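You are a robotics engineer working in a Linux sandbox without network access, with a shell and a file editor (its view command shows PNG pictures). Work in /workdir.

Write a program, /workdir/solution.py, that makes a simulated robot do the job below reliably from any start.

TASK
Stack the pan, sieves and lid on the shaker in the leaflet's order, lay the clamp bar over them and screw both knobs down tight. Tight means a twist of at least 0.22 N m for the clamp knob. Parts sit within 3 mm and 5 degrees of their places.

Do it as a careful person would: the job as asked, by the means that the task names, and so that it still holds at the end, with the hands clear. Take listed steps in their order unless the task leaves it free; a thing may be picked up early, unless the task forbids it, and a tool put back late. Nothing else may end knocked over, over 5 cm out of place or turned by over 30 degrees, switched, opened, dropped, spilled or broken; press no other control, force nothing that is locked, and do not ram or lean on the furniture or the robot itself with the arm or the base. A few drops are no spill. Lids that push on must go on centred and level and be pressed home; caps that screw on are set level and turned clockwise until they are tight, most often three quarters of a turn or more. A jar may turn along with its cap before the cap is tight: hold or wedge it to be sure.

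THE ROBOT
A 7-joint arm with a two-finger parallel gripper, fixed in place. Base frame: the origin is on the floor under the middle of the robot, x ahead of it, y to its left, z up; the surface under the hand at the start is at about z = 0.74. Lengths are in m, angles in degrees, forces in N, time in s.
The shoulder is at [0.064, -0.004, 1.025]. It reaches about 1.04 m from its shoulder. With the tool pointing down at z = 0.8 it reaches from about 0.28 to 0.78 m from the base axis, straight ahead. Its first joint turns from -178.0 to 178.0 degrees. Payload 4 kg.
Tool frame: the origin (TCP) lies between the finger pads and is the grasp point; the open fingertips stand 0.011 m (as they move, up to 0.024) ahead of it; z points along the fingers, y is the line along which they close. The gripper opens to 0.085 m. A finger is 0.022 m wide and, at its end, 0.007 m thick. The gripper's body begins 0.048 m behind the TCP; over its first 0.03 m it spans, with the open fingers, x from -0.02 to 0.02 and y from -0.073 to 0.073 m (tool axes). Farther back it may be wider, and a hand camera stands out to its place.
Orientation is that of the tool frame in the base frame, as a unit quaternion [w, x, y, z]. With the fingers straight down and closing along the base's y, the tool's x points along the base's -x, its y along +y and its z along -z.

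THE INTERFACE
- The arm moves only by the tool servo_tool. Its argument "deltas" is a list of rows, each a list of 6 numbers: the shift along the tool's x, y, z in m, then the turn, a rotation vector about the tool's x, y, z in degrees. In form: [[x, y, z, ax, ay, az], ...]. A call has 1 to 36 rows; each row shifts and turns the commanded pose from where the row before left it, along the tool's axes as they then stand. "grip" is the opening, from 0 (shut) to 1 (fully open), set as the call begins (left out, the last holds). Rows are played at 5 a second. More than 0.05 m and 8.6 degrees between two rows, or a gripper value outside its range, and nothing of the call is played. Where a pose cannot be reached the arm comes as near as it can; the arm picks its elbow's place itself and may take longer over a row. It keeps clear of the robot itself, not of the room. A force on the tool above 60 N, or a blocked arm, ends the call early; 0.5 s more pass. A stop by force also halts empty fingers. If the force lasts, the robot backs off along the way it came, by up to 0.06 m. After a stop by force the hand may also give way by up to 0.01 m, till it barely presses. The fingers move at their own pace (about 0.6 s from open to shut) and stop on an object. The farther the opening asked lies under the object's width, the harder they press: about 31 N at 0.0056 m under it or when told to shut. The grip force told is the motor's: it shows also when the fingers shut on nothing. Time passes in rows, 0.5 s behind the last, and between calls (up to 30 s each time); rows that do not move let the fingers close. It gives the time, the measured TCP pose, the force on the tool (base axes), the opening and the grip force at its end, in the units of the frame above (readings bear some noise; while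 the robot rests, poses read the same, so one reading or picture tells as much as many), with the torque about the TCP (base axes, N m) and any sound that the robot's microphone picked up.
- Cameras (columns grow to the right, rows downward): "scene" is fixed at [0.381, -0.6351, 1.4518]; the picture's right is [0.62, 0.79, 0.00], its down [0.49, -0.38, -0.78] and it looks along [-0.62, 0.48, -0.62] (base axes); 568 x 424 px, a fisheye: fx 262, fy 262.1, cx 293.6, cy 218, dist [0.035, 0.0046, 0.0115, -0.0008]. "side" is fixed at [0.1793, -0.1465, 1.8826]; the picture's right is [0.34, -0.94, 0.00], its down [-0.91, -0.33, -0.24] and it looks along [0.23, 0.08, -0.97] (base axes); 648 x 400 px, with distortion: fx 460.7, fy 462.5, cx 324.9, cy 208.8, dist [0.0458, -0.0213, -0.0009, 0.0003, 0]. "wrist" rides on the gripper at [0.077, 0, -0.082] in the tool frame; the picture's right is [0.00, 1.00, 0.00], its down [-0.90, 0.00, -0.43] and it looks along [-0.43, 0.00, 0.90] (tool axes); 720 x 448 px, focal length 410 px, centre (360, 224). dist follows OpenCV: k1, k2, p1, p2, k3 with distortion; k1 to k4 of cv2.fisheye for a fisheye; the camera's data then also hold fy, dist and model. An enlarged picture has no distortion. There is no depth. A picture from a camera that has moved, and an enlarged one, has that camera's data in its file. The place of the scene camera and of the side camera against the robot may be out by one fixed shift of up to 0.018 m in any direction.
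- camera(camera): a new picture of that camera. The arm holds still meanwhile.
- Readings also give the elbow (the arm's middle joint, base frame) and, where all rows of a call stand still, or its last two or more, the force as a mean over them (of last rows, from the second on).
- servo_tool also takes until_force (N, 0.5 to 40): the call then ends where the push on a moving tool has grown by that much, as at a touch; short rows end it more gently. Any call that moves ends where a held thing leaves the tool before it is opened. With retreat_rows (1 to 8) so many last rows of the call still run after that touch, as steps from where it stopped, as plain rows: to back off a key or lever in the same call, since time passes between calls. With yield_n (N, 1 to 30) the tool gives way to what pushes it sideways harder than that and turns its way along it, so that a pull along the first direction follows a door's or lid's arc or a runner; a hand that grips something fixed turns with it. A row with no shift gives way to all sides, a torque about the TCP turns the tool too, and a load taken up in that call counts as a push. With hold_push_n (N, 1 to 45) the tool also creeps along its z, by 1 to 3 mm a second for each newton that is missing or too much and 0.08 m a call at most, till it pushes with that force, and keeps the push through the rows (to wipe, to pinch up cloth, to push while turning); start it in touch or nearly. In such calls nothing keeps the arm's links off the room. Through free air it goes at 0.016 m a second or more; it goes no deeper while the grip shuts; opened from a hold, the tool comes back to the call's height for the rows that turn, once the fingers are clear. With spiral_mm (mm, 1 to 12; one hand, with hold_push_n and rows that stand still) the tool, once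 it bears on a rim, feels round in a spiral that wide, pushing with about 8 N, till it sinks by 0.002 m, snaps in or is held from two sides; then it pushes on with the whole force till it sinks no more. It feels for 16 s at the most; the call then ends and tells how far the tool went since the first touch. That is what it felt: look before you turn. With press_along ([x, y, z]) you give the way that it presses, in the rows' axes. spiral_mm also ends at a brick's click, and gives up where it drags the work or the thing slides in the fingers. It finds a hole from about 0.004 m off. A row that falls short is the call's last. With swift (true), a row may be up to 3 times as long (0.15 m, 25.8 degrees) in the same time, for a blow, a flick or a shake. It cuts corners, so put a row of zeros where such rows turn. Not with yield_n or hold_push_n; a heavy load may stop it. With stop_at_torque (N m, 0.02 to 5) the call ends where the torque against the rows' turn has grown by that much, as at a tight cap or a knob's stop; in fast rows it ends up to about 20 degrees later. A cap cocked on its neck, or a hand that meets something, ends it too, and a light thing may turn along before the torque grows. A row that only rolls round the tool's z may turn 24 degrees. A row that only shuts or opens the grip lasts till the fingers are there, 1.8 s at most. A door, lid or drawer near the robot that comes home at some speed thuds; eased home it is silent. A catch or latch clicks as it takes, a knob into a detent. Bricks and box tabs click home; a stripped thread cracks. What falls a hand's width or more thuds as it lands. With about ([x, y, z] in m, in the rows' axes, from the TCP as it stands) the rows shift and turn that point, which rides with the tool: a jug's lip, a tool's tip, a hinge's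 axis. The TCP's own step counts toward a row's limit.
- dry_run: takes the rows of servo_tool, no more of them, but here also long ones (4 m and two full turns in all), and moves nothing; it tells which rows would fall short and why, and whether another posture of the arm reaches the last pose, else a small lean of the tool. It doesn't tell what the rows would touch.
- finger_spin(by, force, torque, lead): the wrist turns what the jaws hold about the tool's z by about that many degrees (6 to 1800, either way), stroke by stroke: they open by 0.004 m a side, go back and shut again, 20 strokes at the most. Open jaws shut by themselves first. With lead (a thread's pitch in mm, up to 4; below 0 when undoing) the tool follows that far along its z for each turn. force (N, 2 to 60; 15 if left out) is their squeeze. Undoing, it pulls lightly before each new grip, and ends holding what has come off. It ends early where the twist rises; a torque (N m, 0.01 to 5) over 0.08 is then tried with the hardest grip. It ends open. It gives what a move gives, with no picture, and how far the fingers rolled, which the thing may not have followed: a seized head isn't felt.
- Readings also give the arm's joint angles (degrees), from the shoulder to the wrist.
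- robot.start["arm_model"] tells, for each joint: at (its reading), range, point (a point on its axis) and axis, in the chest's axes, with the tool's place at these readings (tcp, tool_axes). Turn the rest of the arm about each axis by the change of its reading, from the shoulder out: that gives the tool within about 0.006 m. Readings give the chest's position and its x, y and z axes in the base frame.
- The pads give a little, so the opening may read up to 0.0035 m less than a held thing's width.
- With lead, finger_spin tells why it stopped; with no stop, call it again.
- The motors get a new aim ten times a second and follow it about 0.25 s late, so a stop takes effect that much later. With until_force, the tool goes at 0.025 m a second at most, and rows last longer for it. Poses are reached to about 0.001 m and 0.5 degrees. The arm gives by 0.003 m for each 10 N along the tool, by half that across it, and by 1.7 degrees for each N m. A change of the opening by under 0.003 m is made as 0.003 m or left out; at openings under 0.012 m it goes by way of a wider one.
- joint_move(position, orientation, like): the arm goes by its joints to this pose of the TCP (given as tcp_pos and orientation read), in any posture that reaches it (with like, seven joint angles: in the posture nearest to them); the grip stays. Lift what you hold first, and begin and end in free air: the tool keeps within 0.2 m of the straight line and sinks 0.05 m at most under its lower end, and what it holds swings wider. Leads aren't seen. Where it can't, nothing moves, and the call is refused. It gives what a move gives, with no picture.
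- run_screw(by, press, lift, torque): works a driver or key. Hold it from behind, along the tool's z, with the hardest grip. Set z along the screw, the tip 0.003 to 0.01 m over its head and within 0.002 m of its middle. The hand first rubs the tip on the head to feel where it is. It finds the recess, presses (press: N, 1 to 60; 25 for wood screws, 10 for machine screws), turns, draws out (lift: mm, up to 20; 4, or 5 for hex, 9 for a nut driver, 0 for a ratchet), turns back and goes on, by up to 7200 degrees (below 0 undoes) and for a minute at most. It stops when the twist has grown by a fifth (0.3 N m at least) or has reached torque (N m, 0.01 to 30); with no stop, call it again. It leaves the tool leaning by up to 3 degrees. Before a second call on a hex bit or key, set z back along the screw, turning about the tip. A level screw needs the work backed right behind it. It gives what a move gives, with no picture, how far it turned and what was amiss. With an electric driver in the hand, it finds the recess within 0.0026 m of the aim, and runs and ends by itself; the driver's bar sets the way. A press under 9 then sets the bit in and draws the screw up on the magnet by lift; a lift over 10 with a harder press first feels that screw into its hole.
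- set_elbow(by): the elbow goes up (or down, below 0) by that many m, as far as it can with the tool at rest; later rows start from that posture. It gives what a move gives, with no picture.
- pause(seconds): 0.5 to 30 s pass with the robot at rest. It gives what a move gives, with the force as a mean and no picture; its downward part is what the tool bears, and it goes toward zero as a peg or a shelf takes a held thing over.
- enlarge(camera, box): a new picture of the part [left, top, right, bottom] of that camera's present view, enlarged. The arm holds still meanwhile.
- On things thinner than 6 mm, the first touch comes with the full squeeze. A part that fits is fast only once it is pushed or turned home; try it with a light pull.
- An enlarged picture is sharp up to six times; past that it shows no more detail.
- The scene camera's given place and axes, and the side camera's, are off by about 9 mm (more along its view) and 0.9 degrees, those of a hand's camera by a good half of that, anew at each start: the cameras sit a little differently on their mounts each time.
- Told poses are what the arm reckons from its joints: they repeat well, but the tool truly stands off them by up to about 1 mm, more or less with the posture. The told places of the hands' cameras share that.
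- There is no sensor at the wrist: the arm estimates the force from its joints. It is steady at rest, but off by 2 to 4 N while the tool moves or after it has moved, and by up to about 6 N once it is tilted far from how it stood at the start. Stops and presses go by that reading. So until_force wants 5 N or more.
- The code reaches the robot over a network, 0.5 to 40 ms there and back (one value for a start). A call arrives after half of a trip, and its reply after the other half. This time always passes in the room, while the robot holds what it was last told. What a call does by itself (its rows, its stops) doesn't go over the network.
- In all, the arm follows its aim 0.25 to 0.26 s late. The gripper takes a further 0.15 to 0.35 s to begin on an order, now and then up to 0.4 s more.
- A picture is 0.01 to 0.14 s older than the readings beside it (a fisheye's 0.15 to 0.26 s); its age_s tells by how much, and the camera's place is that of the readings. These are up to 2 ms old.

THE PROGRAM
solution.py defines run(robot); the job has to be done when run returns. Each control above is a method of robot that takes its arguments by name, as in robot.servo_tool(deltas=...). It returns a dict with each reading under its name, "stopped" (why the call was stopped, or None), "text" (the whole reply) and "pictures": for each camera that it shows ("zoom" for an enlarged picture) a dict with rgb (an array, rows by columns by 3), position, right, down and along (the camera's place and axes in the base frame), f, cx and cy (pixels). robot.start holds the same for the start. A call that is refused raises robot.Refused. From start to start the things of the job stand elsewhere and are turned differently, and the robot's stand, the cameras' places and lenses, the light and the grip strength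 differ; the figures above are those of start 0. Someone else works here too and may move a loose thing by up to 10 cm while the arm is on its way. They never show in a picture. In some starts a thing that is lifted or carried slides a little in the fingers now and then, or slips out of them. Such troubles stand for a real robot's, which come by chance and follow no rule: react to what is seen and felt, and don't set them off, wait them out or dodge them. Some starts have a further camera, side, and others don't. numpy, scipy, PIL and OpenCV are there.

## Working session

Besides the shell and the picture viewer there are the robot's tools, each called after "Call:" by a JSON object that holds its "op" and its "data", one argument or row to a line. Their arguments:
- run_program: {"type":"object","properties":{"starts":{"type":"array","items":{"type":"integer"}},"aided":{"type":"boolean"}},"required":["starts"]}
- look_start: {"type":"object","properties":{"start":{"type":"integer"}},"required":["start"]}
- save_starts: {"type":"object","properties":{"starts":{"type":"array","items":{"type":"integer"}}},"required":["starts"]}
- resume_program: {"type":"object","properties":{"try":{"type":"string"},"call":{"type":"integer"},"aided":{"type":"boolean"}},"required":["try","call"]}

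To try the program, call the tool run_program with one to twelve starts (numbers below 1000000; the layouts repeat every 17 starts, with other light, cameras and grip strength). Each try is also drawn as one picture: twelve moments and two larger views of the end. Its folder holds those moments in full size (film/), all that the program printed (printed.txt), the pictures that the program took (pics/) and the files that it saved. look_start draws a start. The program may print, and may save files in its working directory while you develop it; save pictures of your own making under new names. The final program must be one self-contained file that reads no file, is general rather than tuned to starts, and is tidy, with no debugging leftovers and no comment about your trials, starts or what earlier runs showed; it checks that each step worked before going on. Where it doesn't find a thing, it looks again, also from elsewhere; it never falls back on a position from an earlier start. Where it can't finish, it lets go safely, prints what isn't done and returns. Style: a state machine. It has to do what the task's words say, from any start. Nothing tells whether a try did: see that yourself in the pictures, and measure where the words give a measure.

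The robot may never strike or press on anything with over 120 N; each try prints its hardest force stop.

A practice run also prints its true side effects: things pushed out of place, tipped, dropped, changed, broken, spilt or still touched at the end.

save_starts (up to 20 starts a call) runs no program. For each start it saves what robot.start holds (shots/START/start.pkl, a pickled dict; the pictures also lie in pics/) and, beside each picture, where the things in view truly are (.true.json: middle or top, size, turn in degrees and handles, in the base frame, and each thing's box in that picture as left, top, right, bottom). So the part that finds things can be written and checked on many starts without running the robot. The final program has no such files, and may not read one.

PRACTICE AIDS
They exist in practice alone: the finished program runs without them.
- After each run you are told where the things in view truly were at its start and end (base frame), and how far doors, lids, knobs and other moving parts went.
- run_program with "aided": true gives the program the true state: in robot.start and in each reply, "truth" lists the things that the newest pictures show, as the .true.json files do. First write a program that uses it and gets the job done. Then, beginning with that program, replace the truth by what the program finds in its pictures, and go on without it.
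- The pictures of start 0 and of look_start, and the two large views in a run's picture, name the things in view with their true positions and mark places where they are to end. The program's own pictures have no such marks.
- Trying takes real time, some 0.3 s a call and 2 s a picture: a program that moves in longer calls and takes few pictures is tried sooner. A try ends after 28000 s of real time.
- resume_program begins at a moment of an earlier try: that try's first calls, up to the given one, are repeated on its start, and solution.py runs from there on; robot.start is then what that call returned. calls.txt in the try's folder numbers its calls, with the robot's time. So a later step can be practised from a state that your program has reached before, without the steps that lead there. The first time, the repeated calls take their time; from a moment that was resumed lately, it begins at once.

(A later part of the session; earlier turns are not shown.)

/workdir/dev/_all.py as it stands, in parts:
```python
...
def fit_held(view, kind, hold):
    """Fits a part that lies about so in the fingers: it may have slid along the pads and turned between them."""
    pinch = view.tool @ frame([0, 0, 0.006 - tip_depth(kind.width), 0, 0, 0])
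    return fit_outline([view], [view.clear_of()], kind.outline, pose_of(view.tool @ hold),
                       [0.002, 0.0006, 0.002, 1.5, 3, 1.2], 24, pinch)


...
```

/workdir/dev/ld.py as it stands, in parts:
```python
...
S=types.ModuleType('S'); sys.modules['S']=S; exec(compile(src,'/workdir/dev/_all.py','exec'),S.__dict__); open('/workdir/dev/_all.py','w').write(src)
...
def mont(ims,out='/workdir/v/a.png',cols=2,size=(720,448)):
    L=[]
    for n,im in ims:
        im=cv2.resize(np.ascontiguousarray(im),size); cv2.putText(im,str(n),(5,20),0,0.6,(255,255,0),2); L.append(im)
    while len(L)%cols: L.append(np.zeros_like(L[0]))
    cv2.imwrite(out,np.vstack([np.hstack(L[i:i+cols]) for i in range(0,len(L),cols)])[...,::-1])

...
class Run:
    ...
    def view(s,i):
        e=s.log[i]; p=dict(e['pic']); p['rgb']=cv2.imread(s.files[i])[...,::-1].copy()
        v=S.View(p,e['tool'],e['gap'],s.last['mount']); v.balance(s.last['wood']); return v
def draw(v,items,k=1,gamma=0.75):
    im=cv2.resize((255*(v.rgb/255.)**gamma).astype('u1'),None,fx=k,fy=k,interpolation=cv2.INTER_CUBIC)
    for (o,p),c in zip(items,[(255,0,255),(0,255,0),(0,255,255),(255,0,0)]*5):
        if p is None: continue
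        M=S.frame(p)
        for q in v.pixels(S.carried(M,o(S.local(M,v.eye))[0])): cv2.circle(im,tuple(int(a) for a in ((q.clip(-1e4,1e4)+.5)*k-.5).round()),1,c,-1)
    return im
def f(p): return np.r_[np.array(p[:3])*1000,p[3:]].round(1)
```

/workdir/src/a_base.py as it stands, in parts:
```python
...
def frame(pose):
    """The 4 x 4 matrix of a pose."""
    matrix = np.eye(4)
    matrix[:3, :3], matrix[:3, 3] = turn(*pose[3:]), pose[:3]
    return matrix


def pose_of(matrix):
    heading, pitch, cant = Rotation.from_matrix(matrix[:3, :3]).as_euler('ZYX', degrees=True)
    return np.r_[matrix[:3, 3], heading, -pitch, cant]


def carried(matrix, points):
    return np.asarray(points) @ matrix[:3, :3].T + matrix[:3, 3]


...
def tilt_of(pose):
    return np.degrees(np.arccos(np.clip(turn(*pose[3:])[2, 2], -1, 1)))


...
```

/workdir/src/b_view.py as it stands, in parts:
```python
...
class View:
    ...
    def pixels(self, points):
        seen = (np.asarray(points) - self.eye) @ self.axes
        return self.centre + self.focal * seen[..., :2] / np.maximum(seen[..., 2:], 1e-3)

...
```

Call:
{"op": "run_program", "data": {
  "starts": [100,101,102,103,105,106],
  "aided": true
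}}

```text
start 100: the program ran to its end; ended at 995 s after 294 calls; force stops 0; side effects: none; picture: runs/014_start100/film.png
truly, at the start (base frame, m): catch pan middle [0.605, 0.136, 0.752], turned 54.0 degrees; purple sieve middle [0.341, 0.398, 0.752], turned 17.0 degrees; blue sieve middle [0.468, -0.235, 0.752], turned 43.0 degrees; green sieve middle [0.531, 0.313, 0.752], turned -114.0 degrees; yellow sieve middle [0.598, -0.234, 0.752], turned -86.0 degrees; orange sieve middle [0.342, 0.052, 0.752], turned 139.0 degrees; red sieve middle [0.778, -0.202, 0.752], turned -67.0 degrees; white sieve middle [0.391, 0.231, 0.752], turned 41.0 degrees; sieve lid middle [0.47, -0.42, 0.754], turned -12.0 degrees; clamp bar middle [0.738, -0.013, 0.746], turned -180.0 degrees; clamp knob middle [0.363, -0.148, 0.75], turned 87.0 degrees; clamp knob middle [0.65, 0.242, 0.75], turned -85.0 degrees
truly, at the end (base frame, m): catch pan middle [0.491, 0.0, 0.808], turned -17.0 degrees; purple sieve middle [0.49, 0.0, 0.826], turned 44.0 degrees; blue sieve middle [0.49, 0.0, 0.844], turned 155.0 degrees; green sieve middle [0.49, 0.0, 0.862], turned 139.0 degrees; yellow sieve middle [0.49, 0.0, 0.88], turned 2.0 degrees; orange sieve middle [0.49, 0.0, 0.898], turned -173.0 degrees; red sieve middle [0.49, 0.0, 0.916], turned -73.0 degrees; white sieve middle [0.491, -0.001, 0.934], turned -33.0 degrees; sieve lid middle [0.491, 0.0, 0.953], turned 36.0 degrees; clamp bar middle [0.491, -0.001, 0.957], turned 90.0 degrees; clamp knob middle [0.49, -0.075, 0.973], turned -135.0 degrees; clamp knob middle [0.49, 0.075, 0.973], turned 51.0 degrees
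#237 LOCATE knob -> SEARCH

start 101: the program ran to its end; ended at 805 s after 298 calls; force stops 0; side effects: none; picture: runs/014_start101/film.png
truly, at the start (base frame, m): catch pan middle [0.59, 0.15, 0.752], turned 12.0 degrees; purple sieve middle [0.386, 0.25, 0.752], turned -176.0 degrees; blue sieve middle [0.755, -0.245, 0.752], turned -19.0 degrees; green sieve middle [0.524, 0.302, 0.752], turned -147.0 degrees; yellow sieve middle [0.367, -0.412, 0.752], turned -98.0 degrees; orange sieve middle [0.416, 0.133, 0.752], turned -95.0 degrees; red sieve middle [0.752, -0.378, 0.752], turned -25.0 degrees; white sieve middle [0.33, 0.02, 0.752], turned -10.0 degrees; sieve lid middle [0.44, -0.271, 0.754], turned 102.0 degrees; clamp bar middle [0.698, -0.061, 0.746], turned 66.0 degrees; clamp knob middle [0.321, -0.19, 0.75], turned 38.0 degrees; clamp knob middle [0.302, -0.125, 0.75], turned 49.0 degrees
truly, at the end (base frame, m): catch pan middle [0.44, -0.051, 0.808], turned -60.0 degrees; purple sieve middle [0.44, -0.051, 0.826], turned 58.0 degrees; blue sieve middle [0.44, -0.051, 0.844], turned -128.0 degrees; green sieve middle [0.441, -0.051, 0.862], turned 99.0 degrees; yellow sieve middle [0.441, -0.05, 0.88], turned -107.0 degrees; orange sieve middle [0.442, -0.051, 0.898], turned -155.0 degrees; red sieve middle [0.441, -0.051, 0.916], turned -18.0 degrees; white sieve middle [0.441, -0.051, 0.934], turned -88.0 degrees; sieve lid middle [0.441, -0.051, 0.953], turned 136.0 degrees; clamp bar middle [0.44, -0.051, 0.957], turned -90.0 degrees; clamp knob middle [0.44, 0.025, 0.973], turned -62.0 degrees; clamp knob middle [0.44, -0.125, 0.981], turned -129.0 degrees
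#115 PICK yellow sieve -> RECOVER the yellow sieve is not gripped

start 102: the program ran to its end; ended at 370 s after 251 calls; force stops 0; side effects: none; picture: runs/014_start102/film.png
truly, at the start (base frame, m): catch pan middle [0.474, 0.138, 0.752], turned -76.0 degrees; purple sieve middle [0.291, 0.157, 0.752], turned 165.0 degrees; blue sieve middle [0.427, -0.28, 0.752], turned -178.0 degrees; green sieve middle [0.524, 0.349, 0.752], turned 147.0 degrees; yellow sieve middle [0.265, -0.241, 0.752], turned 42.0 degrees; orange sieve middle [0.302, 0.282, 0.752], turned -4.0 degrees; red sieve middle [0.455, -0.453, 0.752], turned 48.0 degrees; white sieve middle [0.257, 0.007, 0.752], turned 48.0 degrees; sieve lid middle [0.308, -0.462, 0.754], turned -167.0 degrees; clamp bar middle [0.663, -0.223, 0.746], turned 159.0 degrees; clamp knob middle [0.272, -0.099, 0.75], turned -111.0 degrees; clamp knob middle [0.626, -0.021, 0.75], turned 107.0 degrees; leaflet middle [0.74, 0.267, 0.873], turned -85.0 degrees
truly, at the end (base frame, m): catch pan middle [0.391, -0.1, 0.808], turned -148.0 degrees; purple sieve middle [0.391, -0.1, 0.826], turned 75.0 degrees; blue sieve middle [0.39, -0.1, 0.844], turned 146.0 degrees; green sieve middle [0.391, -0.1, 0.862], turned 25.0 degrees; yellow sieve middle [0.265, -0.241, 0.752], turned 42.0 degrees; orange sieve middle [0.302, 0.282, 0.752], turned -4.0 degrees; red sieve middle [0.455, -0.453, 0.752], turned 48.0 degrees; white sieve middle [0.257, 0.007, 0.752], turned 48.0 degrees; sieve lid middle [0.308, -0.462, 0.754], turned -167.0 degrees; clamp bar middle [0.663, -0.223, 0.746], turned 159.0 degrees; clamp knob middle [0.272, -0.099, 0.75], turned -111.0 degrees; clamp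 knob middle [0.626, -0.021, 0.75], turned 107.0 degrees
#75 PICK blue sieve -> RECOVER the blue sieve did not come up
#131 LOCATE yellow sieve -> RECOVER the yellow sieve does not stay in its place
#146 LOCATE yellow sieve -> RECOVER the yellow sieve does not stay in its place
#161 LOCATE yellow sieve -> RECOVER the yellow sieve does not stay in its place
#176 LOCATE yellow sieve -> RECOVER the yellow sieve does not stay in its place
#191 LOCATE yellow sieve -> RECOVER the yellow sieve does not stay in its place
#206 LOCATE yellow sieve -> RECOVER the yellow sieve does not stay in its place
#221 LOCATE yellow sieve -> RECOVER the yellow sieve does not stay in its place
#236 LOCATE yellow sieve -> RECOVER the yellow sieve does not stay in its place
#251 LOCATE yellow sieve -> RECOVER the yellow sieve does not stay in its place
#251 RECOVER yellow sieve -> GIVE_UP the yellow sieve does not stay in its place
Not done: yellow sieve, orange sieve, red sieve, white sieve, lid, bar, knob, knob - the yellow sieve does not stay in its place

start 103: the program ran to its end; ended at 786 s after 292 calls; force stops 0; side effects: none; picture: runs/014_start103/film.png
truly, at the start (base frame, m): catch pan middle [0.488, 0.206, 0.752], turned -31.0 degrees; purple sieve middle [0.381, 0.382, 0.752], turned -73.0 degrees; blue sieve middle [0.37, -0.139, 0.752], turned -30.0 degrees; green sieve middle [0.587, 0.348, 0.752], turned 2.0 degrees; yellow sieve middle [0.583, -0.175, 0.752], turned -12.0 degrees; orange sieve middle [0.359, 0.131, 0.752], turned -57.0 degrees; red sieve middle [0.607, -0.343, 0.752], turned -70.0 degrees; white sieve middle [0.628, -0.047, 0.752], turned -161.0 degrees; sieve lid middle [0.439, -0.265, 0.754], turned -112.0 degrees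; clamp bar middle [0.816, -0.188, 0.746], turned -108.0 degrees; clamp knob middle [0.322, 0.0, 0.75], turned 84.0 degrees; clamp knob middle [0.704, 0.105, 0.75], turned 25.0 degrees
truly, at the end (base frame, m): catch pan middle [0.491, 0.0, 0.808], turned -116.0 degrees; purple sieve middle [0.491, 0.0, 0.826], turned -37.0 degrees; blue sieve middle [0.49, 0.0, 0.844], turned 75.0 degrees; green sieve middle [0.491, 0.001, 0.862], turned -113.0 degrees; yellow sieve middle [0.491, 0.0, 0.88], turned 70.0 degrees; orange sieve middle [0.491, 0.0, 0.898], turned -105.0 degrees; red sieve middle [0.491, -0.001, 0.916], turned -76.0 degrees; white sieve middle [0.491, 0.0, 0.934], turned 172.0 degrees; sieve lid middle [0.491, 0.0, 0.953], turned -76.0 degrees; clamp bar middle [0.491, 0.001, 0.957], turned 90.0 degrees; clamp knob middle [0.91, 0.206, 0.753], turned -96.0 degrees; clamp knob middle [0.49, -0.075, 0.973], turned -109.0 degrees

start 105: the program ran to its end; ended at 791 s after 298 calls; force stops 0; side effects: none; picture: runs/014_start105/film.png
truly, at the start (base frame, m): catch pan middle [0.436, 0.082, 0.752], turned -57.0 degrees; purple sieve middle [0.463, 0.237, 0.752], turned 139.0 degrees; blue sieve middle [0.459, -0.381, 0.752], turned 179.0 degrees; green sieve middle [0.715, 0.223, 0.752], turned -22.0 degrees; yellow sieve middle [0.449, -0.547, 0.752], turned 161.0 degrees; orange sieve middle [0.64, 0.086, 0.752], turned 100.0 degrees; red sieve middle [0.876, -0.234, 0.752], turned -77.0 degrees; white sieve middle [0.702, -0.02, 0.752], turned 92.0 degrees; sieve lid middle [0.418, -0.241, 0.754], turned 161.0 degrees; clamp bar middle [0.648, -0.281, 0.746], turned -109.0 degrees; clamp knob middle [0.548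, -0.467, 0.75], turned 171.0 degrees; clamp knob middle [0.446, -0.02, 0.75], turned 70.0 degrees
truly, at the end (base frame, m): catch pan middle [0.541, -0.15, 0.808], turned -124.0 degrees; purple sieve middle [0.541, -0.15, 0.826], turned 19.0 degrees; blue sieve middle [0.54, -0.15, 0.844], turned 138.0 degrees; green sieve middle [0.541, -0.151, 0.862], turned -124.0 degrees; yellow sieve middle [0.541, -0.15, 0.88], turned 149.0 degrees; orange sieve middle [0.541, -0.151, 0.898], turned 54.0 degrees; red sieve middle [0.542, -0.15, 0.916], turned -94.0 degrees; white sieve middle [0.542, -0.151, 0.934], turned 56.0 degrees; sieve lid middle [0.542, -0.15, 0.953], turned 160.0 degrees; clamp bar middle [0.54, -0.15, 0.957], turned -90.0 degrees; clamp knob middle [0.54, -0.225, 0.973], turned -3.0 degrees; clamp knob middle [0.788, -0.089, 0.755], turned -121.0 degrees
#32 PICK pan -> RECOVER the pan is not gripped

start 106: the program ran to its end; ended at 1015 s after 327 calls; force stops 0; side effects: none; picture: runs/014_start106/film.png
truly, at the start (base frame, m): catch pan middle [0.586, 0.073, 0.752], turned -13.0 degrees; purple sieve middle [0.385, 0.315, 0.752], turned 26.0 degrees; blue sieve middle [0.542, -0.405, 0.752], turned -156.0 degrees; green sieve middle [0.647, 0.204, 0.752], turned 81.0 degrees; yellow sieve middle [0.416, -0.492, 0.752], turned 87.0 degrees; orange sieve middle [0.537, 0.249, 0.752], turned -79.0 degrees; red sieve middle [0.563, -0.264, 0.752], turned -39.0 degrees; white sieve middle [0.37, 0.13, 0.752], turned 61.0 degrees; sieve lid middle [0.374, -0.369, 0.754], turned 89.0 degrees; clamp bar middle [0.742, -0.141, 0.746], turned -138.0 degrees; clamp knob middle [0.35, -0.01, 0.75], turned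 147.0 degrees; clamp knob middle [0.606, -0.167, 0.75], turned -105.0 degrees
truly, at the end (base frame, m): catch pan middle [0.49, -0.101, 0.808], turned -80.0 degrees; purple sieve middle [0.49, -0.101, 0.826], turned -109.0 degrees; blue sieve middle [0.491, -0.101, 0.844], turned 157.0 degrees; green sieve middle [0.49, -0.1, 0.862], turned -21.0 degrees; yellow sieve middle [0.491, -0.1, 0.88], turned 50.0 degrees; orange sieve middle [0.49, -0.1, 0.898], turned -143.0 degrees; red sieve middle [0.491, -0.1, 0.916], turned -51.0 degrees; white sieve middle [0.49, -0.1, 0.934], turned 2.0 degrees; sieve lid middle [0.491, -0.1, 0.953], turned 125.0 degrees; clamp bar middle [0.489, -0.101, 0.957], turned 90.0 degrees; clamp knob middle [0.49, -0.025, 0.973], turned 86.0 degrees; clamp knob middle [0.49, -0.175, 0.973], turned -176.0 degrees
#58 CARRY purple sieve -> RECOVER stopped in row 8: the held thing left the tool; the commanded pose is 
#153 PICK orange sieve -> RECOVER the orange sieve is not gripped
#167 PICK orange sieve -> RECOVER the orange sieve did not come up
```

```bash
cd /workdir && for s in 100 101 103 105 106; do echo == $s; grep -E "mount" runs/014_start$s/out.txt; sed -n '/^PICK knob/,$p' runs/014_start$s/out.txt | grep -E "err|finge|!!|held|until" | grep -v "'until_force': 10" | sed "s/'force': 20, 'torque': 0.4, 'lead': 1.25//" | cut -c1-200; done
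```

```text
== 100
  mount [-0.8  1.7  1.1] [-0.2 -0.   0.4] 0.7401164017099574 [489.7   0.4 740.1  90.1  -0.    0. ] [704.  316.  740.1   0.    0.    0. ]
  held [ -0.7  -0.6 -30.2  59.7  -0.2   0.3] -> [ -1.4   0.1 -31.   59.7   0.3   0.5] 0.86
  held [ -1.4   0.1 -31.   59.7   0.3   0.5] -> [ -1.5  -0.1 -31.5  59.5   0.5   0.7] 0.89
   #258 servo 11 {'until_force': 6} t507 [ 490.9  -74.7 1007.8  -11.6    0.3   -0.8] g29.7 [-1.2  2.  -0.4] [-8 19  2 90  0 70 -2]  stopped in row 6: the force on the tool changed by as much as was as
  seat err [  -0.3   -0.4    5.7 -360.2   -0.     0. ]
   #259 finge 0 {'by': 720, } t558 [ 489.5  -74.  1006.5  168.4    0.2    0.9] g44.8 [ 0.5  2.  -2.4] [  30   27   60   91  -23   76 -158] 720.0 
   #260 finge 0 {'by': 720, } t619 [ 490.6  -74.1 1004.4  168.6    0.1    0.9] g44.8 [-0.6  0.6 -3.4] [  31   28   62   92  -24   76 -157] 720.0 
   #261 finge 0 {'by': 720, } t680 [ 489.2  -74.2 1001.9  168.4    0.8   -0. ] g44.8 [-0.1  0.2 -3. ] [  29   28   60   92  -24   76 -157] 720.0 
   #262 finge 0 {'by': 720, } t718 [ 489.9  -74.7 1001.4  -70.9   -0.3   -1.3] g44.8 [-2.6  2.8 -2.5] [ 15  22  36  90 -13  73 -48] 223.0 the twist at the wrist rose to the torque asked for
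   #263 finge 0 {'by': 60, } t730 [ 489.8  -74.8 1001.5  -73.9   -0.4   -1. ] g44.8 [-2.  -0.7 -1.5] [ 15  22  36  91 -13  72 -51] 1.0 the twist at the wrist rose to the torque asked for
  verify err [  -0.4    0.7   -0.  -362.4    0.2    0.3]
  held [ -0.7  -0.5 -30.6  -0.1  -0.1  -0. ] -> [ -1.9  -0.5 -31.1  -0.3  -0.5  -0.1] 0.9
  held [ -1.9  -0.5 -31.1  -0.3  -0.5  -0.1] -> [ -2.   -0.2 -31.7  -0.4  -0.8   0.2] 0.91
   #284 servo 11 {'until_force': 6} t767 [ 490.6   75.5 1007.6   12.6    0.8    0.1] g29.0 [-2.7 -0.1 -0.6] [ 5 19 -6 90  2 70  1]  stopped in row 6: the force on the tool changed by as much as was as
  seat err [  -0.4   -0.3    5.2 -359.8    0.     0.3]
   #285 finge 0 {'by': 720, } t827 [ 488.4   75.5 1007.9   12.4    1.    -0.3] g44.8 [-2.1  0.3 -1.1] [ 6 19 -5 91  2 69  1] 720.0 
   #286 finge 0 {'by': 720, } t888 [ 489.    75.2 1006.5   12.2    1.3   -0. ] g44.8 [-1.6  0.6 -1.9] [ 6 19 -4 91  2 69  1] 720.0 
   #287 finge 0 {'by': 720, } t949 [ 489.    75.4 1004.3   11.9    1.2   -0. ] g44.8 [-0.4  1.6 -1.6] [ 6 19 -4 92  2 68  1] 720.0 
   #288 finge 0 {'by': 720, } t976 [ 489.3   75.3 1003.8   -3.3    0.9    0.5] g44.8 [-2.  -0.1 -3. ] [  9  19  -1  92   0  68 -13] 182.0 the twist at the wrist rose to the torque asked for
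   #289 finge 0 {'by': 60, } t987 [ 489.6   75.3 1003.9   -8.3    1.     0.6] g44.8 [-0.8  1.1 -2.3] [  9  19   0  92   0  68 -18] 1.0 the twist at the wrist rose to the torque asked for
  verify err [  -2.3    0.1   -2.  -365.9   -2.6    0.7]
== 101
  mount [ 4.6 -6.9  7. ] [-0.2  0.3  0.1] 0.7397449850081143 [439.9 -49.9 739.7  90.   -0.    0. ] [676.  276.  739.7   0.    0.    0. ]
  held [ -0.1   0.2 -33.8  60.2   0.   -0. ] -> [ -2.5  -0.1 -35.6  58.8  -2.8  -1.5] 0.64
  held [ -2.5  -0.1 -35.6  58.8  -2.8  -1.5] -> [ -2.5  -1.  -35.5  58.7  -5.   -2.6] 0.79
  held [ -2.5  -1.  -35.5  58.7  -5.   -2.6] -> [ -1.9  -1.3 -35.   58.8  -6.1  -2.8] 0.86
   #261 servo 11 {'until_force': 6} t509 [ 439.8 -126.9 1011.   -17.3    0.8    6.5] g30.7 [-1.3  0.8 -1.1] [-41  16 -23  96   0  69   2]  stopped in row 5: the force on the tool changed by as much as
  seat err [  -0.7    1.     5.8 -360.3   -0.2   -0. ]
   #262 finge 0 {'by': 720, } t532 [ 438.3 -131.5 1015.6   -7.1    2.2    6.6] g0.0 [-1.6 -0.8 -1.8] [-38  15 -16  96  -3  69  16] 170.0 the grip shut on nothing
   #263 finge 0 {'by': 720, } t534 [ 438.3 -131.5 1015.6   -7.1    2.2    6.6] g0.0 [-1.4 -0.9 -1.7] [-38  15 -16  96  -3  69  16] 0.0 the jaws are shut, and hold nothing
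   #264 finge 0 {'by': 720, } t536 [ 438.3 -131.5 1015.6   -7.1    2.2    6.6] g0.0 [-1.4 -0.9 -1.7] [-38  15 -16  96  -3  69  16] 0.0 the jaws are shut, and hold nothing
   #265 finge 0 {'by': 720, } t538 [ 438.3 -131.5 1015.6   -7.1    2.2    6.5] g0.0 [-1.5 -1.  -1.7] [-38  15 -16  96  -3  69  16] 0.0 the jaws are shut, and hold nothing
   #266 finge 0 {'by': 720, } t540 [ 438.3 -131.5 1015.6   -7.1    2.2    6.5] g0.0 [-1.4 -1.  -1.8] [-38  15 -16  96  -3  69  16] 0.0 the jaws are shut, and hold nothing
   #267 finge 0 {'by': 720, } t542 [ 438.3 -131.5 1015.6   -7.1    2.2    6.5] g0.0 [-1.5 -1.1 -1.8] [-38  15 -16  96  -3  69  16] 0.0 the jaws are shut, and hold nothing
  verify err [  -1.1    0.9    5.2 -352.     0.1    0.2]
  held [  0.1   0.2 -30.5 120.    0.    0.1] -> [ -1.9   0.4 -31.6 119.8   0.4   0.9] 0.82
  held [ -1.9   0.4 -31.6 119.8   0.4   0.9] -> [ -1.6   0.3 -31.6 119.7   0.6   1.4] 0.85
   #288 servo 11 {'until_force': 6} t579 [ 441.3   24.6 1008.9    6.4    1.6    0.3] g29.1 [ 1.6 -2.4  1. ] [ -3  12  -8 101   2  66   1]  stopped in row 5: the force on the tool changed by as much as
  seat err [ 0.7 -0.1  7.   0.1  0.  -0.1]
   #289 finge 0 {'by': 720, } t640 [ 439.7   25.1 1006.8    6.2    1.8    0.1] g44.5 [ 0.6  0.2 -3. ] [  0  11  -4 102   1  66   2] 720.0 
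   #290 finge 0 {'by': 720, } t700 [ 438.9   24.8 1004.3    6.4    1.7    0.1] g44.5 [ 0.   1.4 -1.1] [  1  11  -3 102   0  65   2] 720.0 
   #291 finge 0 {'by': 720, } t762 [ 438.8   24.7 1002.5    6.     1.9    0.5] g44.5 [ 0.4  0.2 -4.5] [  1  11  -2 102   0  64   2] 720.0 
   #292 finge 0 {'by': 720, } t788 [ 439.6   24.5 1002.1    1.1    1.5    1.1] g44.5 [ 0.9  1.2 -0.9] [  2  12  -1 102  -1  65  -1] 182.0 the twist at the wrist rose to the torque asked for
   #293 finge 0 {'by': 60, } t799 [ 439.7   24.6 1002.2   -1.     1.5    0.9] g44.5 [-2.2 -1.3 -2.3] [  2  12  -1 102  -1  65  -4] 1.0 the twist at the wrist rose to the torque asked for
  verify err [-1.2  0.2 -1.5 -7.3  0.5  0.3]
== 103
  mount [ 1.   3.3 -0.2] [-0.  -0.1  0.1] 0.7402549482557744 [490.5   0.2 740.3  90.   -0.    0. ] [704.  392.  740.3  -4.5   0.    0. ]
  held [ -0.6  -0.7 -30.4 -59.9  -0.1  -0.2] -> [ -2.    0.1 -31.6 -59.8  -0.8  -0.4] 0.8
  held [ -2.    0.1 -31.6 -59.8  -0.8  -0.4] -> [ -1.7   0.2 -31.4 -60.   -1.5  -0.9] 0.92
   #255 servo 11 {'until_force': 6} t502 [ 489.8  -74.5 1000.2  -11.8    1.3   -1. ] g29.5 [-1.3  0.5  1.5] [-12  19  -4  92   3  68  -4]  
  seat err [  -1.8    0.1   -1.9 -359.8    0.    -0.3]
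   #256 finge 0 {'by': 720, } t554 [490.  -74.6 998.7 168.3  -1.7   0.7] g44.5 [-1.9  1.1  0.8] [  32   27   62   94  -25   72 -157] 720.0 
   #257 finge 0 {'by': 720, } t615 [489.8 -74.7 997.  168.   -1.3   1.1] g44.5 [ 0.1 -0.5  1.1] [  32   27   62   94  -24   72 -158] 720.0 
   #258 finge 0 {'by': 720, } t677 [490.3 -74.4 994.7 167.8  -1.5   1.1] g44.5 [-0.1  0.5  0.8] [  33   28   63   94  -25   72 -157] 720.0 
   #259 finge 0 {'by': 720, } t699 [490.2 -75.1 994.8 -45.9   2.4  -0.6] g44.5 [-0.9  0.5  1.6] [ 10  20  26  94  -7  67 -29] 17.0 the twist at the wrist rose to the torque asked for
   #260 finge 0 {'by': 60, } t711 [490.1 -75.2 994.8 -48.3   2.3  -0.1] g44.5 [-0.5 -1.   1. ] [ 10  20  26  94  -8  66 -31] 1.0 the twist at the wrist rose to the torque asked for
  verify err [  -1.6    1.9   -1.1 -353.    -4.7   -0.6]
  held [ -0.8  -0.2 -32.7  59.8   0.1  -0.1] -> [ -2.4   0.6 -34.   60.6   1.7   1.3] 0.82
  held [ -2.4   0.6 -34.   60.6   1.7   1.3] -> [ -2.7   1.  -34.2  60.2   2.6   2.3] 0.89
   #281 servo 11 {'until_force': 6} t744 [ 492.3   76.5 1010.9   11.6    0.7   -3.4] g30.1 [-2.6  0.1  3. ] [ 8 19 -6 90  6 70 -4]  stopped in row 5: the force on the tool changed by as much as was as
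  seat err [  -0.4   -0.2    5.9 -360.1   -0.1   -0. ]
   #282 finge 0 {'by': 720, } t768 [ 492.3   76.9 1008.4  -18.3    2.4   -2.5] g0.0 [-0.1 -1.5  2.8] [ 34  20  30  91  -7  70 -21] 210.0 the grip shut on nothing
   #283 finge 0 {'by': 720, } t770 [ 492.3   76.9 1008.4  -18.3    2.4   -2.5] g0.0 [-0.1 -1.5  2.7] [ 34  20  30  91  -7  70 -21] 0.0 the jaws are shut, and hold nothing
   #284 finge 0 {'by': 720, } t772 [ 492.3   76.9 1008.4  -18.3    2.4   -2.5] g0.0 [-0.1 -1.5  2.8] [ 34  20  30  91  -7  70 -21] 0.0 the jaws are shut, and hold nothing
   #285 finge 0 {'by': 720, } t774 [ 492.3   76.9 1008.4  -18.3    2.4   -2.5] g0.0 [-0.1 -1.5  2.8] [ 34  20  30  91  -7  70 -21] 0.0 the jaws are shut, and hold nothing
   #286 finge 0 {'by': 720, } t776 [ 492.3   76.9 1008.4  -18.3    2.4   -2.5] g0.0 [-0.1 -1.5  2.8] [ 34  20  30  91  -7  70 -21] 0.0 the jaws are shut, and hold nothing
   #287 finge 0 {'by': 720, } t778 [ 492.3   76.9 1008.4  -18.3    2.4   -2.5] g0.0 [-0.2 -1.5  2.7] [ 34  20  30  91  -7  70 -21] 0.0 the jaws are shut, and hold nothing
  verify err [   4.2   -1.4   -3.1 -362.2   -2.1    0.8]
== 105
  mount [-1.6  3.3 -8.3] [-0.1  0.3 -0.3] 0.7404825821195905 [ 540.4 -149.7  740.5   89.8   -0.     0. ] [804.  140.  740.5   0.    0.    0. ]
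  held [ -0.2   0.4 -30.5  60.2   0.1  -0.1] -> [ -2.    0.3 -32.9  60.3   0.1   0.4] 0.85
  held [ -2.    0.3 -32.9  60.3   0.1   0.4] -> [ -1.8   0.4 -32.4  60.   -0.3   1. ] 0.89
   #261 servo 10 {'until_force': 6} t494 [ 541.3 -225.5 1008.9  -24.1    0.8    0.1] g29.6 [1.5 0.2 3.7] [-33  32 -13  70   7  78  -4]  stopped in row 5: the force on the tool changed by as much as wa
  seat err [   0.1    0.2    5.5 -359.9    0.2    0.3]
   #262 finge 0 {'by': 720, } t543 [ 539.1 -224.3 1007.2  156.1   -0.7    0.9] g44.8 [ 0.   0.7 -2.1] [   0   36   45   72  -24   81 -160] 720.0 
   #263 finge 0 {'by': 720, } t602 [ 539.4 -224.6 1004.7  156.1   -0.     1.3] g44.8 [2.  1.7 0. ] [   1   37   48   72  -26   82 -160] 720.0 
   #264 finge 0 {'by': 720, } t661 [ 540.5 -225.1 1003.   155.8    0.8    0.4] g44.8 [0.6 2.9 0.8] [   0   38   48   71  -27   83 -159] 720.0 
   #265 finge 0 {'by': 720, } t696 [ 540.5 -224.9 1002.3  -61.2    0.1   -1.3] g44.8 [2.4 2.5 0.3] [-16  33  15  70  -7  79 -31] 203.0 the twist at the wrist rose to the torque asked for
   #266 finge 0 {'by': 60, } t708 [ 540.5 -225.1 1002.5  -62.2    0.    -0.9] g44.8 [2.3 1.7 0.7] [-16  33  15  70  -7  79 -32] 1.0 the twist at the wrist rose to the torque asked for
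  verify err [   1.7   -0.6    1.3 -349.7    2.2   -2.3]
  held [  -0.8   -0.2  -31.2 -120.3   -0.1    0.1] -> [  -2.2   -0.4  -32.3 -120.6    0.8   -0.7] 0.79
  held [  -2.2   -0.4  -32.3 -120.6    0.8   -0.7] -> [  -2.2   -0.   -33.2 -120.4    0.7   -0.9] 0.92
   #287 servo 11 {'until_force': 6} t750 [ 542.2  -74.9 1010.5  -11.9    1.4    0.3] g29.6 [0.3 2.9 0.4] [-13  25  -6  81   3  73  -5]  stopped in row 6: the force on the tool changed by as much as wa
  seat err [   0.1    0.2    6.2 -360.1   -0.2    0.1]
   #288 finge 0 {'by': 720, } t774 [ 542.4  -75.1 1007.6  -31.9    1.1    0.4] g0.0 [0.4 1.1 0.3] [  2  26  18  81  -8  73 -16] 200.0 the grip shut on nothing
   #289 finge 0 {'by': 720, } t776 [ 542.4  -75.1 1007.6  -31.9    1.1    0.4] g0.0 [0.5 1.1 0.3] [  2  26  18  81  -8  73 -16] 0.0 the jaws are shut, and hold nothing
   #290 finge 0 {'by': 720, } t778 [ 542.4  -75.1 1007.6  -31.9    1.1    0.4] g0.0 [0.3 1.2 0.3] [  2  26  18  81  -8  73 -16] 0.0 the jaws are shut, and hold nothing
   #291 finge 0 {'by': 720, } t780 [ 542.4  -75.1 1007.6  -31.9    1.1    0.4] g0.0 [0.4 1.2 0.4] [  2  26  18  81  -8  73 -16] 0.0 the jaws are shut, and hold nothing
   #292 finge 0 {'by': 720, } t782 [ 542.4  -75.1 1007.6  -31.9    1.1    0.4] g0.0 [0.4 1.1 0.4] [  2  26  18  81  -8  73 -16] 0.0 the jaws are shut, and hold nothing
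   #293 finge 0 {'by': 720, } t784 [ 542.4  -75.1 1007.6  -31.9    1.1    0.4] g0.0 [0.5 1.2 0.3] [  2  26  18  81  -8  73 -16] 0.0 the jaws are shut, and hold nothing
  verify err [   0.9    0.4   -1.8 -356.8    1.1   -1.5]
== 106
  mount [-2.3  6.5 10.5] [ 0.2  0.3 -0.8] 0.7398998779561093 [ 489.3 -100.2  739.9   90.    -0.     0. ] [740.  216.  739.9   3.    0.    0. ]
  held [  0.2   0.2 -29.9   0.4   0.1  -0. ] -> [ -1.3  -0.  -30.9  -0.3  -1.    0.7] 0.79
  held [ -1.3  -0.  -30.9  -0.3  -1.    0.7] -> [ -1.3  -0.1 -31.1  -0.2  -1.4   0.3] 0.85
   #291 servo 11 {'until_force': 6} t555 [ 488.9 -174.6 1000.   -23.8    1.4   -0.1] g29.5 [-3.3  0.9  2.5] [-42  25 -29  86  13  70 -13]  
  seat err [  -0.9    0.6   -1.6 -360.     0.     0.3]
   #292 finge 0 {'by': 720, } t615 [ 489.1 -174.7  998.1  -23.4    1.5   -0.4] g44.6 [ 0.1 -0.9  0.5] [-24  22  -3  88   2  69  -3] 720.0 
   #293 finge 0 {'by': 720, } t666 [ 489.1 -174.4  996.9  157.2   -1.6    1.2] g44.6 [-0.4  0.1  0.3] [  17   31   61   89  -27   74 -156] 720.0 
   #294 finge 0 {'by': 720, } t727 [ 489.8 -174.3  995.2  157.1   -1.6    2. ] g44.6 [-0.3  0.   0.2] [  17   31   61   89  -27   74 -156] 720.0 
   #295 finge 0 {'by': 720, } t749 [ 489.7 -174.5  995.2  -50.     2.2   -0.7] g44.6 [0.2 0.1 0. ] [ -2  23  27  89 -10  69 -19] 11.0 the twist at the wrist rose to the torque asked for
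   #296 finge 0 {'by': 60, } t761 [ 489.5 -174.4  995.4  -56.1    2.1   -0.3] g44.6 [ 0.7 -0.3 -0.5] [ -2  24  28  89 -10  69 -24] 1.0 the twist at the wrist rose to the torque asked for
  verify err [   0.4    0.1    3.1 -355.4   -1.7    0.8]
  held [ -0.7   0.5 -31.8   0.1   0.2  -0. ] -> [ -2.2  -0.2 -32.6  -0.9  -1.2  -1.7] 0.73
  held [ -2.2  -0.2 -32.6  -0.9  -1.2  -1.7] -> [ -2.1  -0.7 -32.6  -0.7  -1.5  -3.2] 0.85
   #317 servo 11 {'until_force': 6} t796 [ 489.8  -26.1 1001.2   -5.7    1.3    3.1] g29.9 [-0.3  0.6  4. ] [-12  18  -8  93  -1  67  -1]  
  seat err [  -0.7    0.3   -1.8 -360.3   -0.2   -0.2]
   #318 finge 0 {'by': 720, } t858 [489.1 -26.  999.2  -5.8   1.7   3.2] g44.6 [-0.2 -0.3  0.2] [-7 18 -2 94 -3 66  1] 720.0 
   #319 finge 0 {'by': 720, } t922 [489.1 -26.1 997.7  -6.    1.6   3.2] g44.6 [ 0.1 -0.7  0. ] [-6 18  0 94 -4 66  2] 720.0 
   #320 finge 0 {'by': 720, } t983 [488.5 -26.2 996.4  -6.1   1.6   3.8] g44.6 [0.7 0.2 0.7] [-6 18  1 95 -5 66  2] 720.0 
   #321 finge 0 {'by': 720, } t996 [489.  -25.8 996.9 -29.1   0.1   3. ] g44.6 [ 0.7 -0.5 -0.7] [ -1  18   6  94  -5  67 -20] 11.0 the twist at the wrist rose to the torque asked for
   #322 finge 0 {'by': 60, } t1008 [488.8 -25.5 996.8 -32.8  -0.1   2.4] g44.6 [ 1.  -0.2 -0.7] [  0  18   6  94  -4  67 -25] 1.0 the twist at the wrist rose to the torque asked for
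  verify err [   1.1   -1.1    4.7 -360.3   -0.8   -0.6]
```

```bash
cd /workdir/dev && cat > t22.py <<'EOF'
from ld import *
ims=[]
for name in ['013_start2','014_start100','014_start101','014_start103','014_start105','014_start106']:
    r=Run(name)
    for i,e in enumerate(r.log):
        if e['part']=='knob' and e['state'] in('PICK','CARRY'):
            if e['state']=='PICK': hold=e['hold']
            v=r.view(i); p,s=S.fit_held(v,S.KNOB,hold)
            t=min([t for t in e['truth'] if 'knob' in t['name']],key=lambda t:np.linalg.norm(t['centre']-p[:3]))
            c=S.carried(S.frame(p),[0,0,t['size'][2]/2])
            print(name,i,e['state'],f(S.pose_of(np.linalg.inv(v.tool)@S.frame(p))),round(s,2),'fit-truth (tool axes)',((c-t['centre'])@v.tool[:3,:3]*1000).round(1),round(S.tilt_of(p),1),t['tilt'],t['size'])
            if e['state']=='CARRY' and len(ims)<6 and name in('014_start100','014_start101','014_start105'):
                im=draw(v,[(S.knob_outline,p)],4,0.55); q=(v.pixels(c)*4).astype(int); ims.append((f'{name[-3:]} {i}',im[q[1]-330:q[1]+330,q[0]-330:q[0]+330]))
mont(ims,cols=3,size=(660,660))
EOF
python3 t22.py
```

```text
013_start2 63 PICK [ -0.8   0.7 -31.4  59.8  -0.1   0.8] 0.87 fit-truth (tool axes) [-2.5 -0.3 -2. ] 1.0 0 [0.034, 0.029, 0.021]
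013_start2 64 CARRY [ -0.8   0.5 -31.8  60.   -0.5   0.9] 0.85 fit-truth (tool axes) [-2.2  0.3 -1.7] 0.5 0 [0.034, 0.029, 0.021]
013_start2 69 PICK [ -0.5   0.4 -32.1  -0.1  -0.1   0.2] 0.89 fit-truth (tool axes) [-2.4  0.1 -2. ] 0.3 0 [0.034, 0.029, 0.021]
013_start2 70 CARRY [ -0.4   0.2 -32.2  -0.1  -0.4   0. ] 0.85 fit-truth (tool axes) [-1.7 -0.3 -1.6] 0.2 1 [0.034, 0.029, 0.021]
014_start100 54 PICK [ -1.4   0.1 -31.   59.7   0.3   0.5] 0.86 fit-truth (tool axes) [-2.2  0.5 -1.3] 0.4 1 [0.034, 0.029, 0.021]
014_start100 55 CARRY [ -1.5  -0.2 -31.5  59.6   0.3   0.6] 0.89 fit-truth (tool axes) [-2.   0.6 -1.1] 0.1 1 [0.034, 0.029, 0.021]
014_start100 58 PICK [ -1.9  -0.5 -31.1  -0.3  -0.5  -0.1] 0.9 fit-truth (tool axes) [-1.4  0.4 -0.7] 0.8 0 [0.034, 0.029, 0.021]
014_start100 59 CARRY [ -1.9  -0.2 -31.6  -0.3  -0.8   0.2] 0.91 fit-truth (tool axes) [-2.2  0.7 -1.1] 0.8 1 [0.034, 0.029, 0.021]
014_start101 55 PICK [ -2.5  -0.1 -35.6  58.8  -2.8  -1.5] 0.64 fit-truth (tool axes) [-2.3  1.  -2.3] 7.0 2 [0.034, 0.029, 0.021]
014_start101 56 CARRY [ -2.3  -0.4 -35.4  58.9  -3.2  -1.9] 0.65 fit-truth (tool axes) [-2.6  0.8 -1.8] 0.3 5 [0.034, 0.029, 0.021]
014_start101 57 CARRY [ -1.8  -0.4 -35.1  59.   -3.6  -1.9] 0.71 fit-truth (tool axes) [-2.5  0.8 -2.2] 1.3 3 [0.034, 0.029, 0.021]
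014_start101 60 PICK [ -1.9   0.4 -31.6 119.8   0.4   0.9] 0.82 fit-truth (tool axes) [-2.5  0.  -2.1] 1.2 0 [0.034, 0.029, 0.021]
014_start101 61 CARRY [ -1.4   0.3 -31.5 119.8   0.6   1.3] 0.84 fit-truth (tool axes) [-2.1  0.5 -1.5] 0.7 1 [0.034, 0.029, 0.021]
014_start103 53 PICK [ -2.    0.1 -31.6 -59.8  -0.8  -0.4] 0.8 fit-truth (tool axes) [-2.3 -0.4 -1.5] 1.1 2 [0.034, 0.029, 0.021]
014_start103 54 CARRY [ -1.7   0.1 -31.3 -60.   -1.2  -0.9] 0.91 fit-truth (tool axes) [-1.8  0.2 -1.2] 0.5 1 [0.034, 0.029, 0.021]
014_start103 57 PICK [ -2.4   0.6 -34.   60.6   1.7   1.3] 0.82 fit-truth (tool axes) [-1.3  0.5 -1.4] 3.1 1 [0.034, 0.029, 0.021]
014_start103 58 CARRY [ -2.6   0.7 -33.9  60.3   1.6   1.9] 0.83 fit-truth (tool axes) [-1.2  0.2 -1.2] 0.9 2 [0.034, 0.029, 0.021]
014_start105 54 PICK [ -2.    0.3 -32.9  60.3   0.1   0.4] 0.85 fit-truth (tool axes) [-2.1 -0.1 -2.1] 0.4 0 [0.034, 0.029, 0.021]
014_start105 55 CARRY [ -1.6   0.4 -32.2  60.1  -0.3   0.9] 0.89 fit-truth (tool axes) [-1.7  0.7 -1.2] 0.7 0 [0.034, 0.029, 0.021]
014_start105 58 PICK [  -2.2   -0.4  -32.3 -120.6    0.8   -0.7] 0.79 fit-truth (tool axes) [-1.9 -0.  -0.8] 1.0 0 [0.034, 0.029, 0.021]
014_start105 59 CARRY [  -2.1    0.   -33.1 -120.4    0.5   -0.8] 0.92 fit-truth (tool axes) [-1.9 -0.5 -1.8] 0.2 1 [0.034, 0.029, 0.021]
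014_start106 59 PICK [ -1.3  -0.  -30.9  -0.3  -1.    0.7] 0.79 fit-truth (tool axes) [-1.9  0.1 -1.8] 1.3 0 [0.034, 0.029, 0.021]
014_start106 60 CARRY [ -1.2  -0.2 -31.1   0.   -1.4   0.1] 0.85 fit-truth (tool axes) [-1.3 -0.4 -1.1] 0.7 1 [0.034, 0.029, 0.021]
014_start106 63 PICK [ -2.2  -0.2 -32.6  -0.9  -1.2  -1.7] 0.73 fit-truth (tool axes) [-2.   0.6 -1.9] 3.4 1 [0.034, 0.029, 0.021]
014_start106 64 CARRY [ -2.   -0.4 -32.4  -0.8  -1.6  -2.5] 0.8 fit-truth (tool axes) [-1.6  0.1 -1.6] 1.3 3 [0.034, 0.029, 0.021]
```

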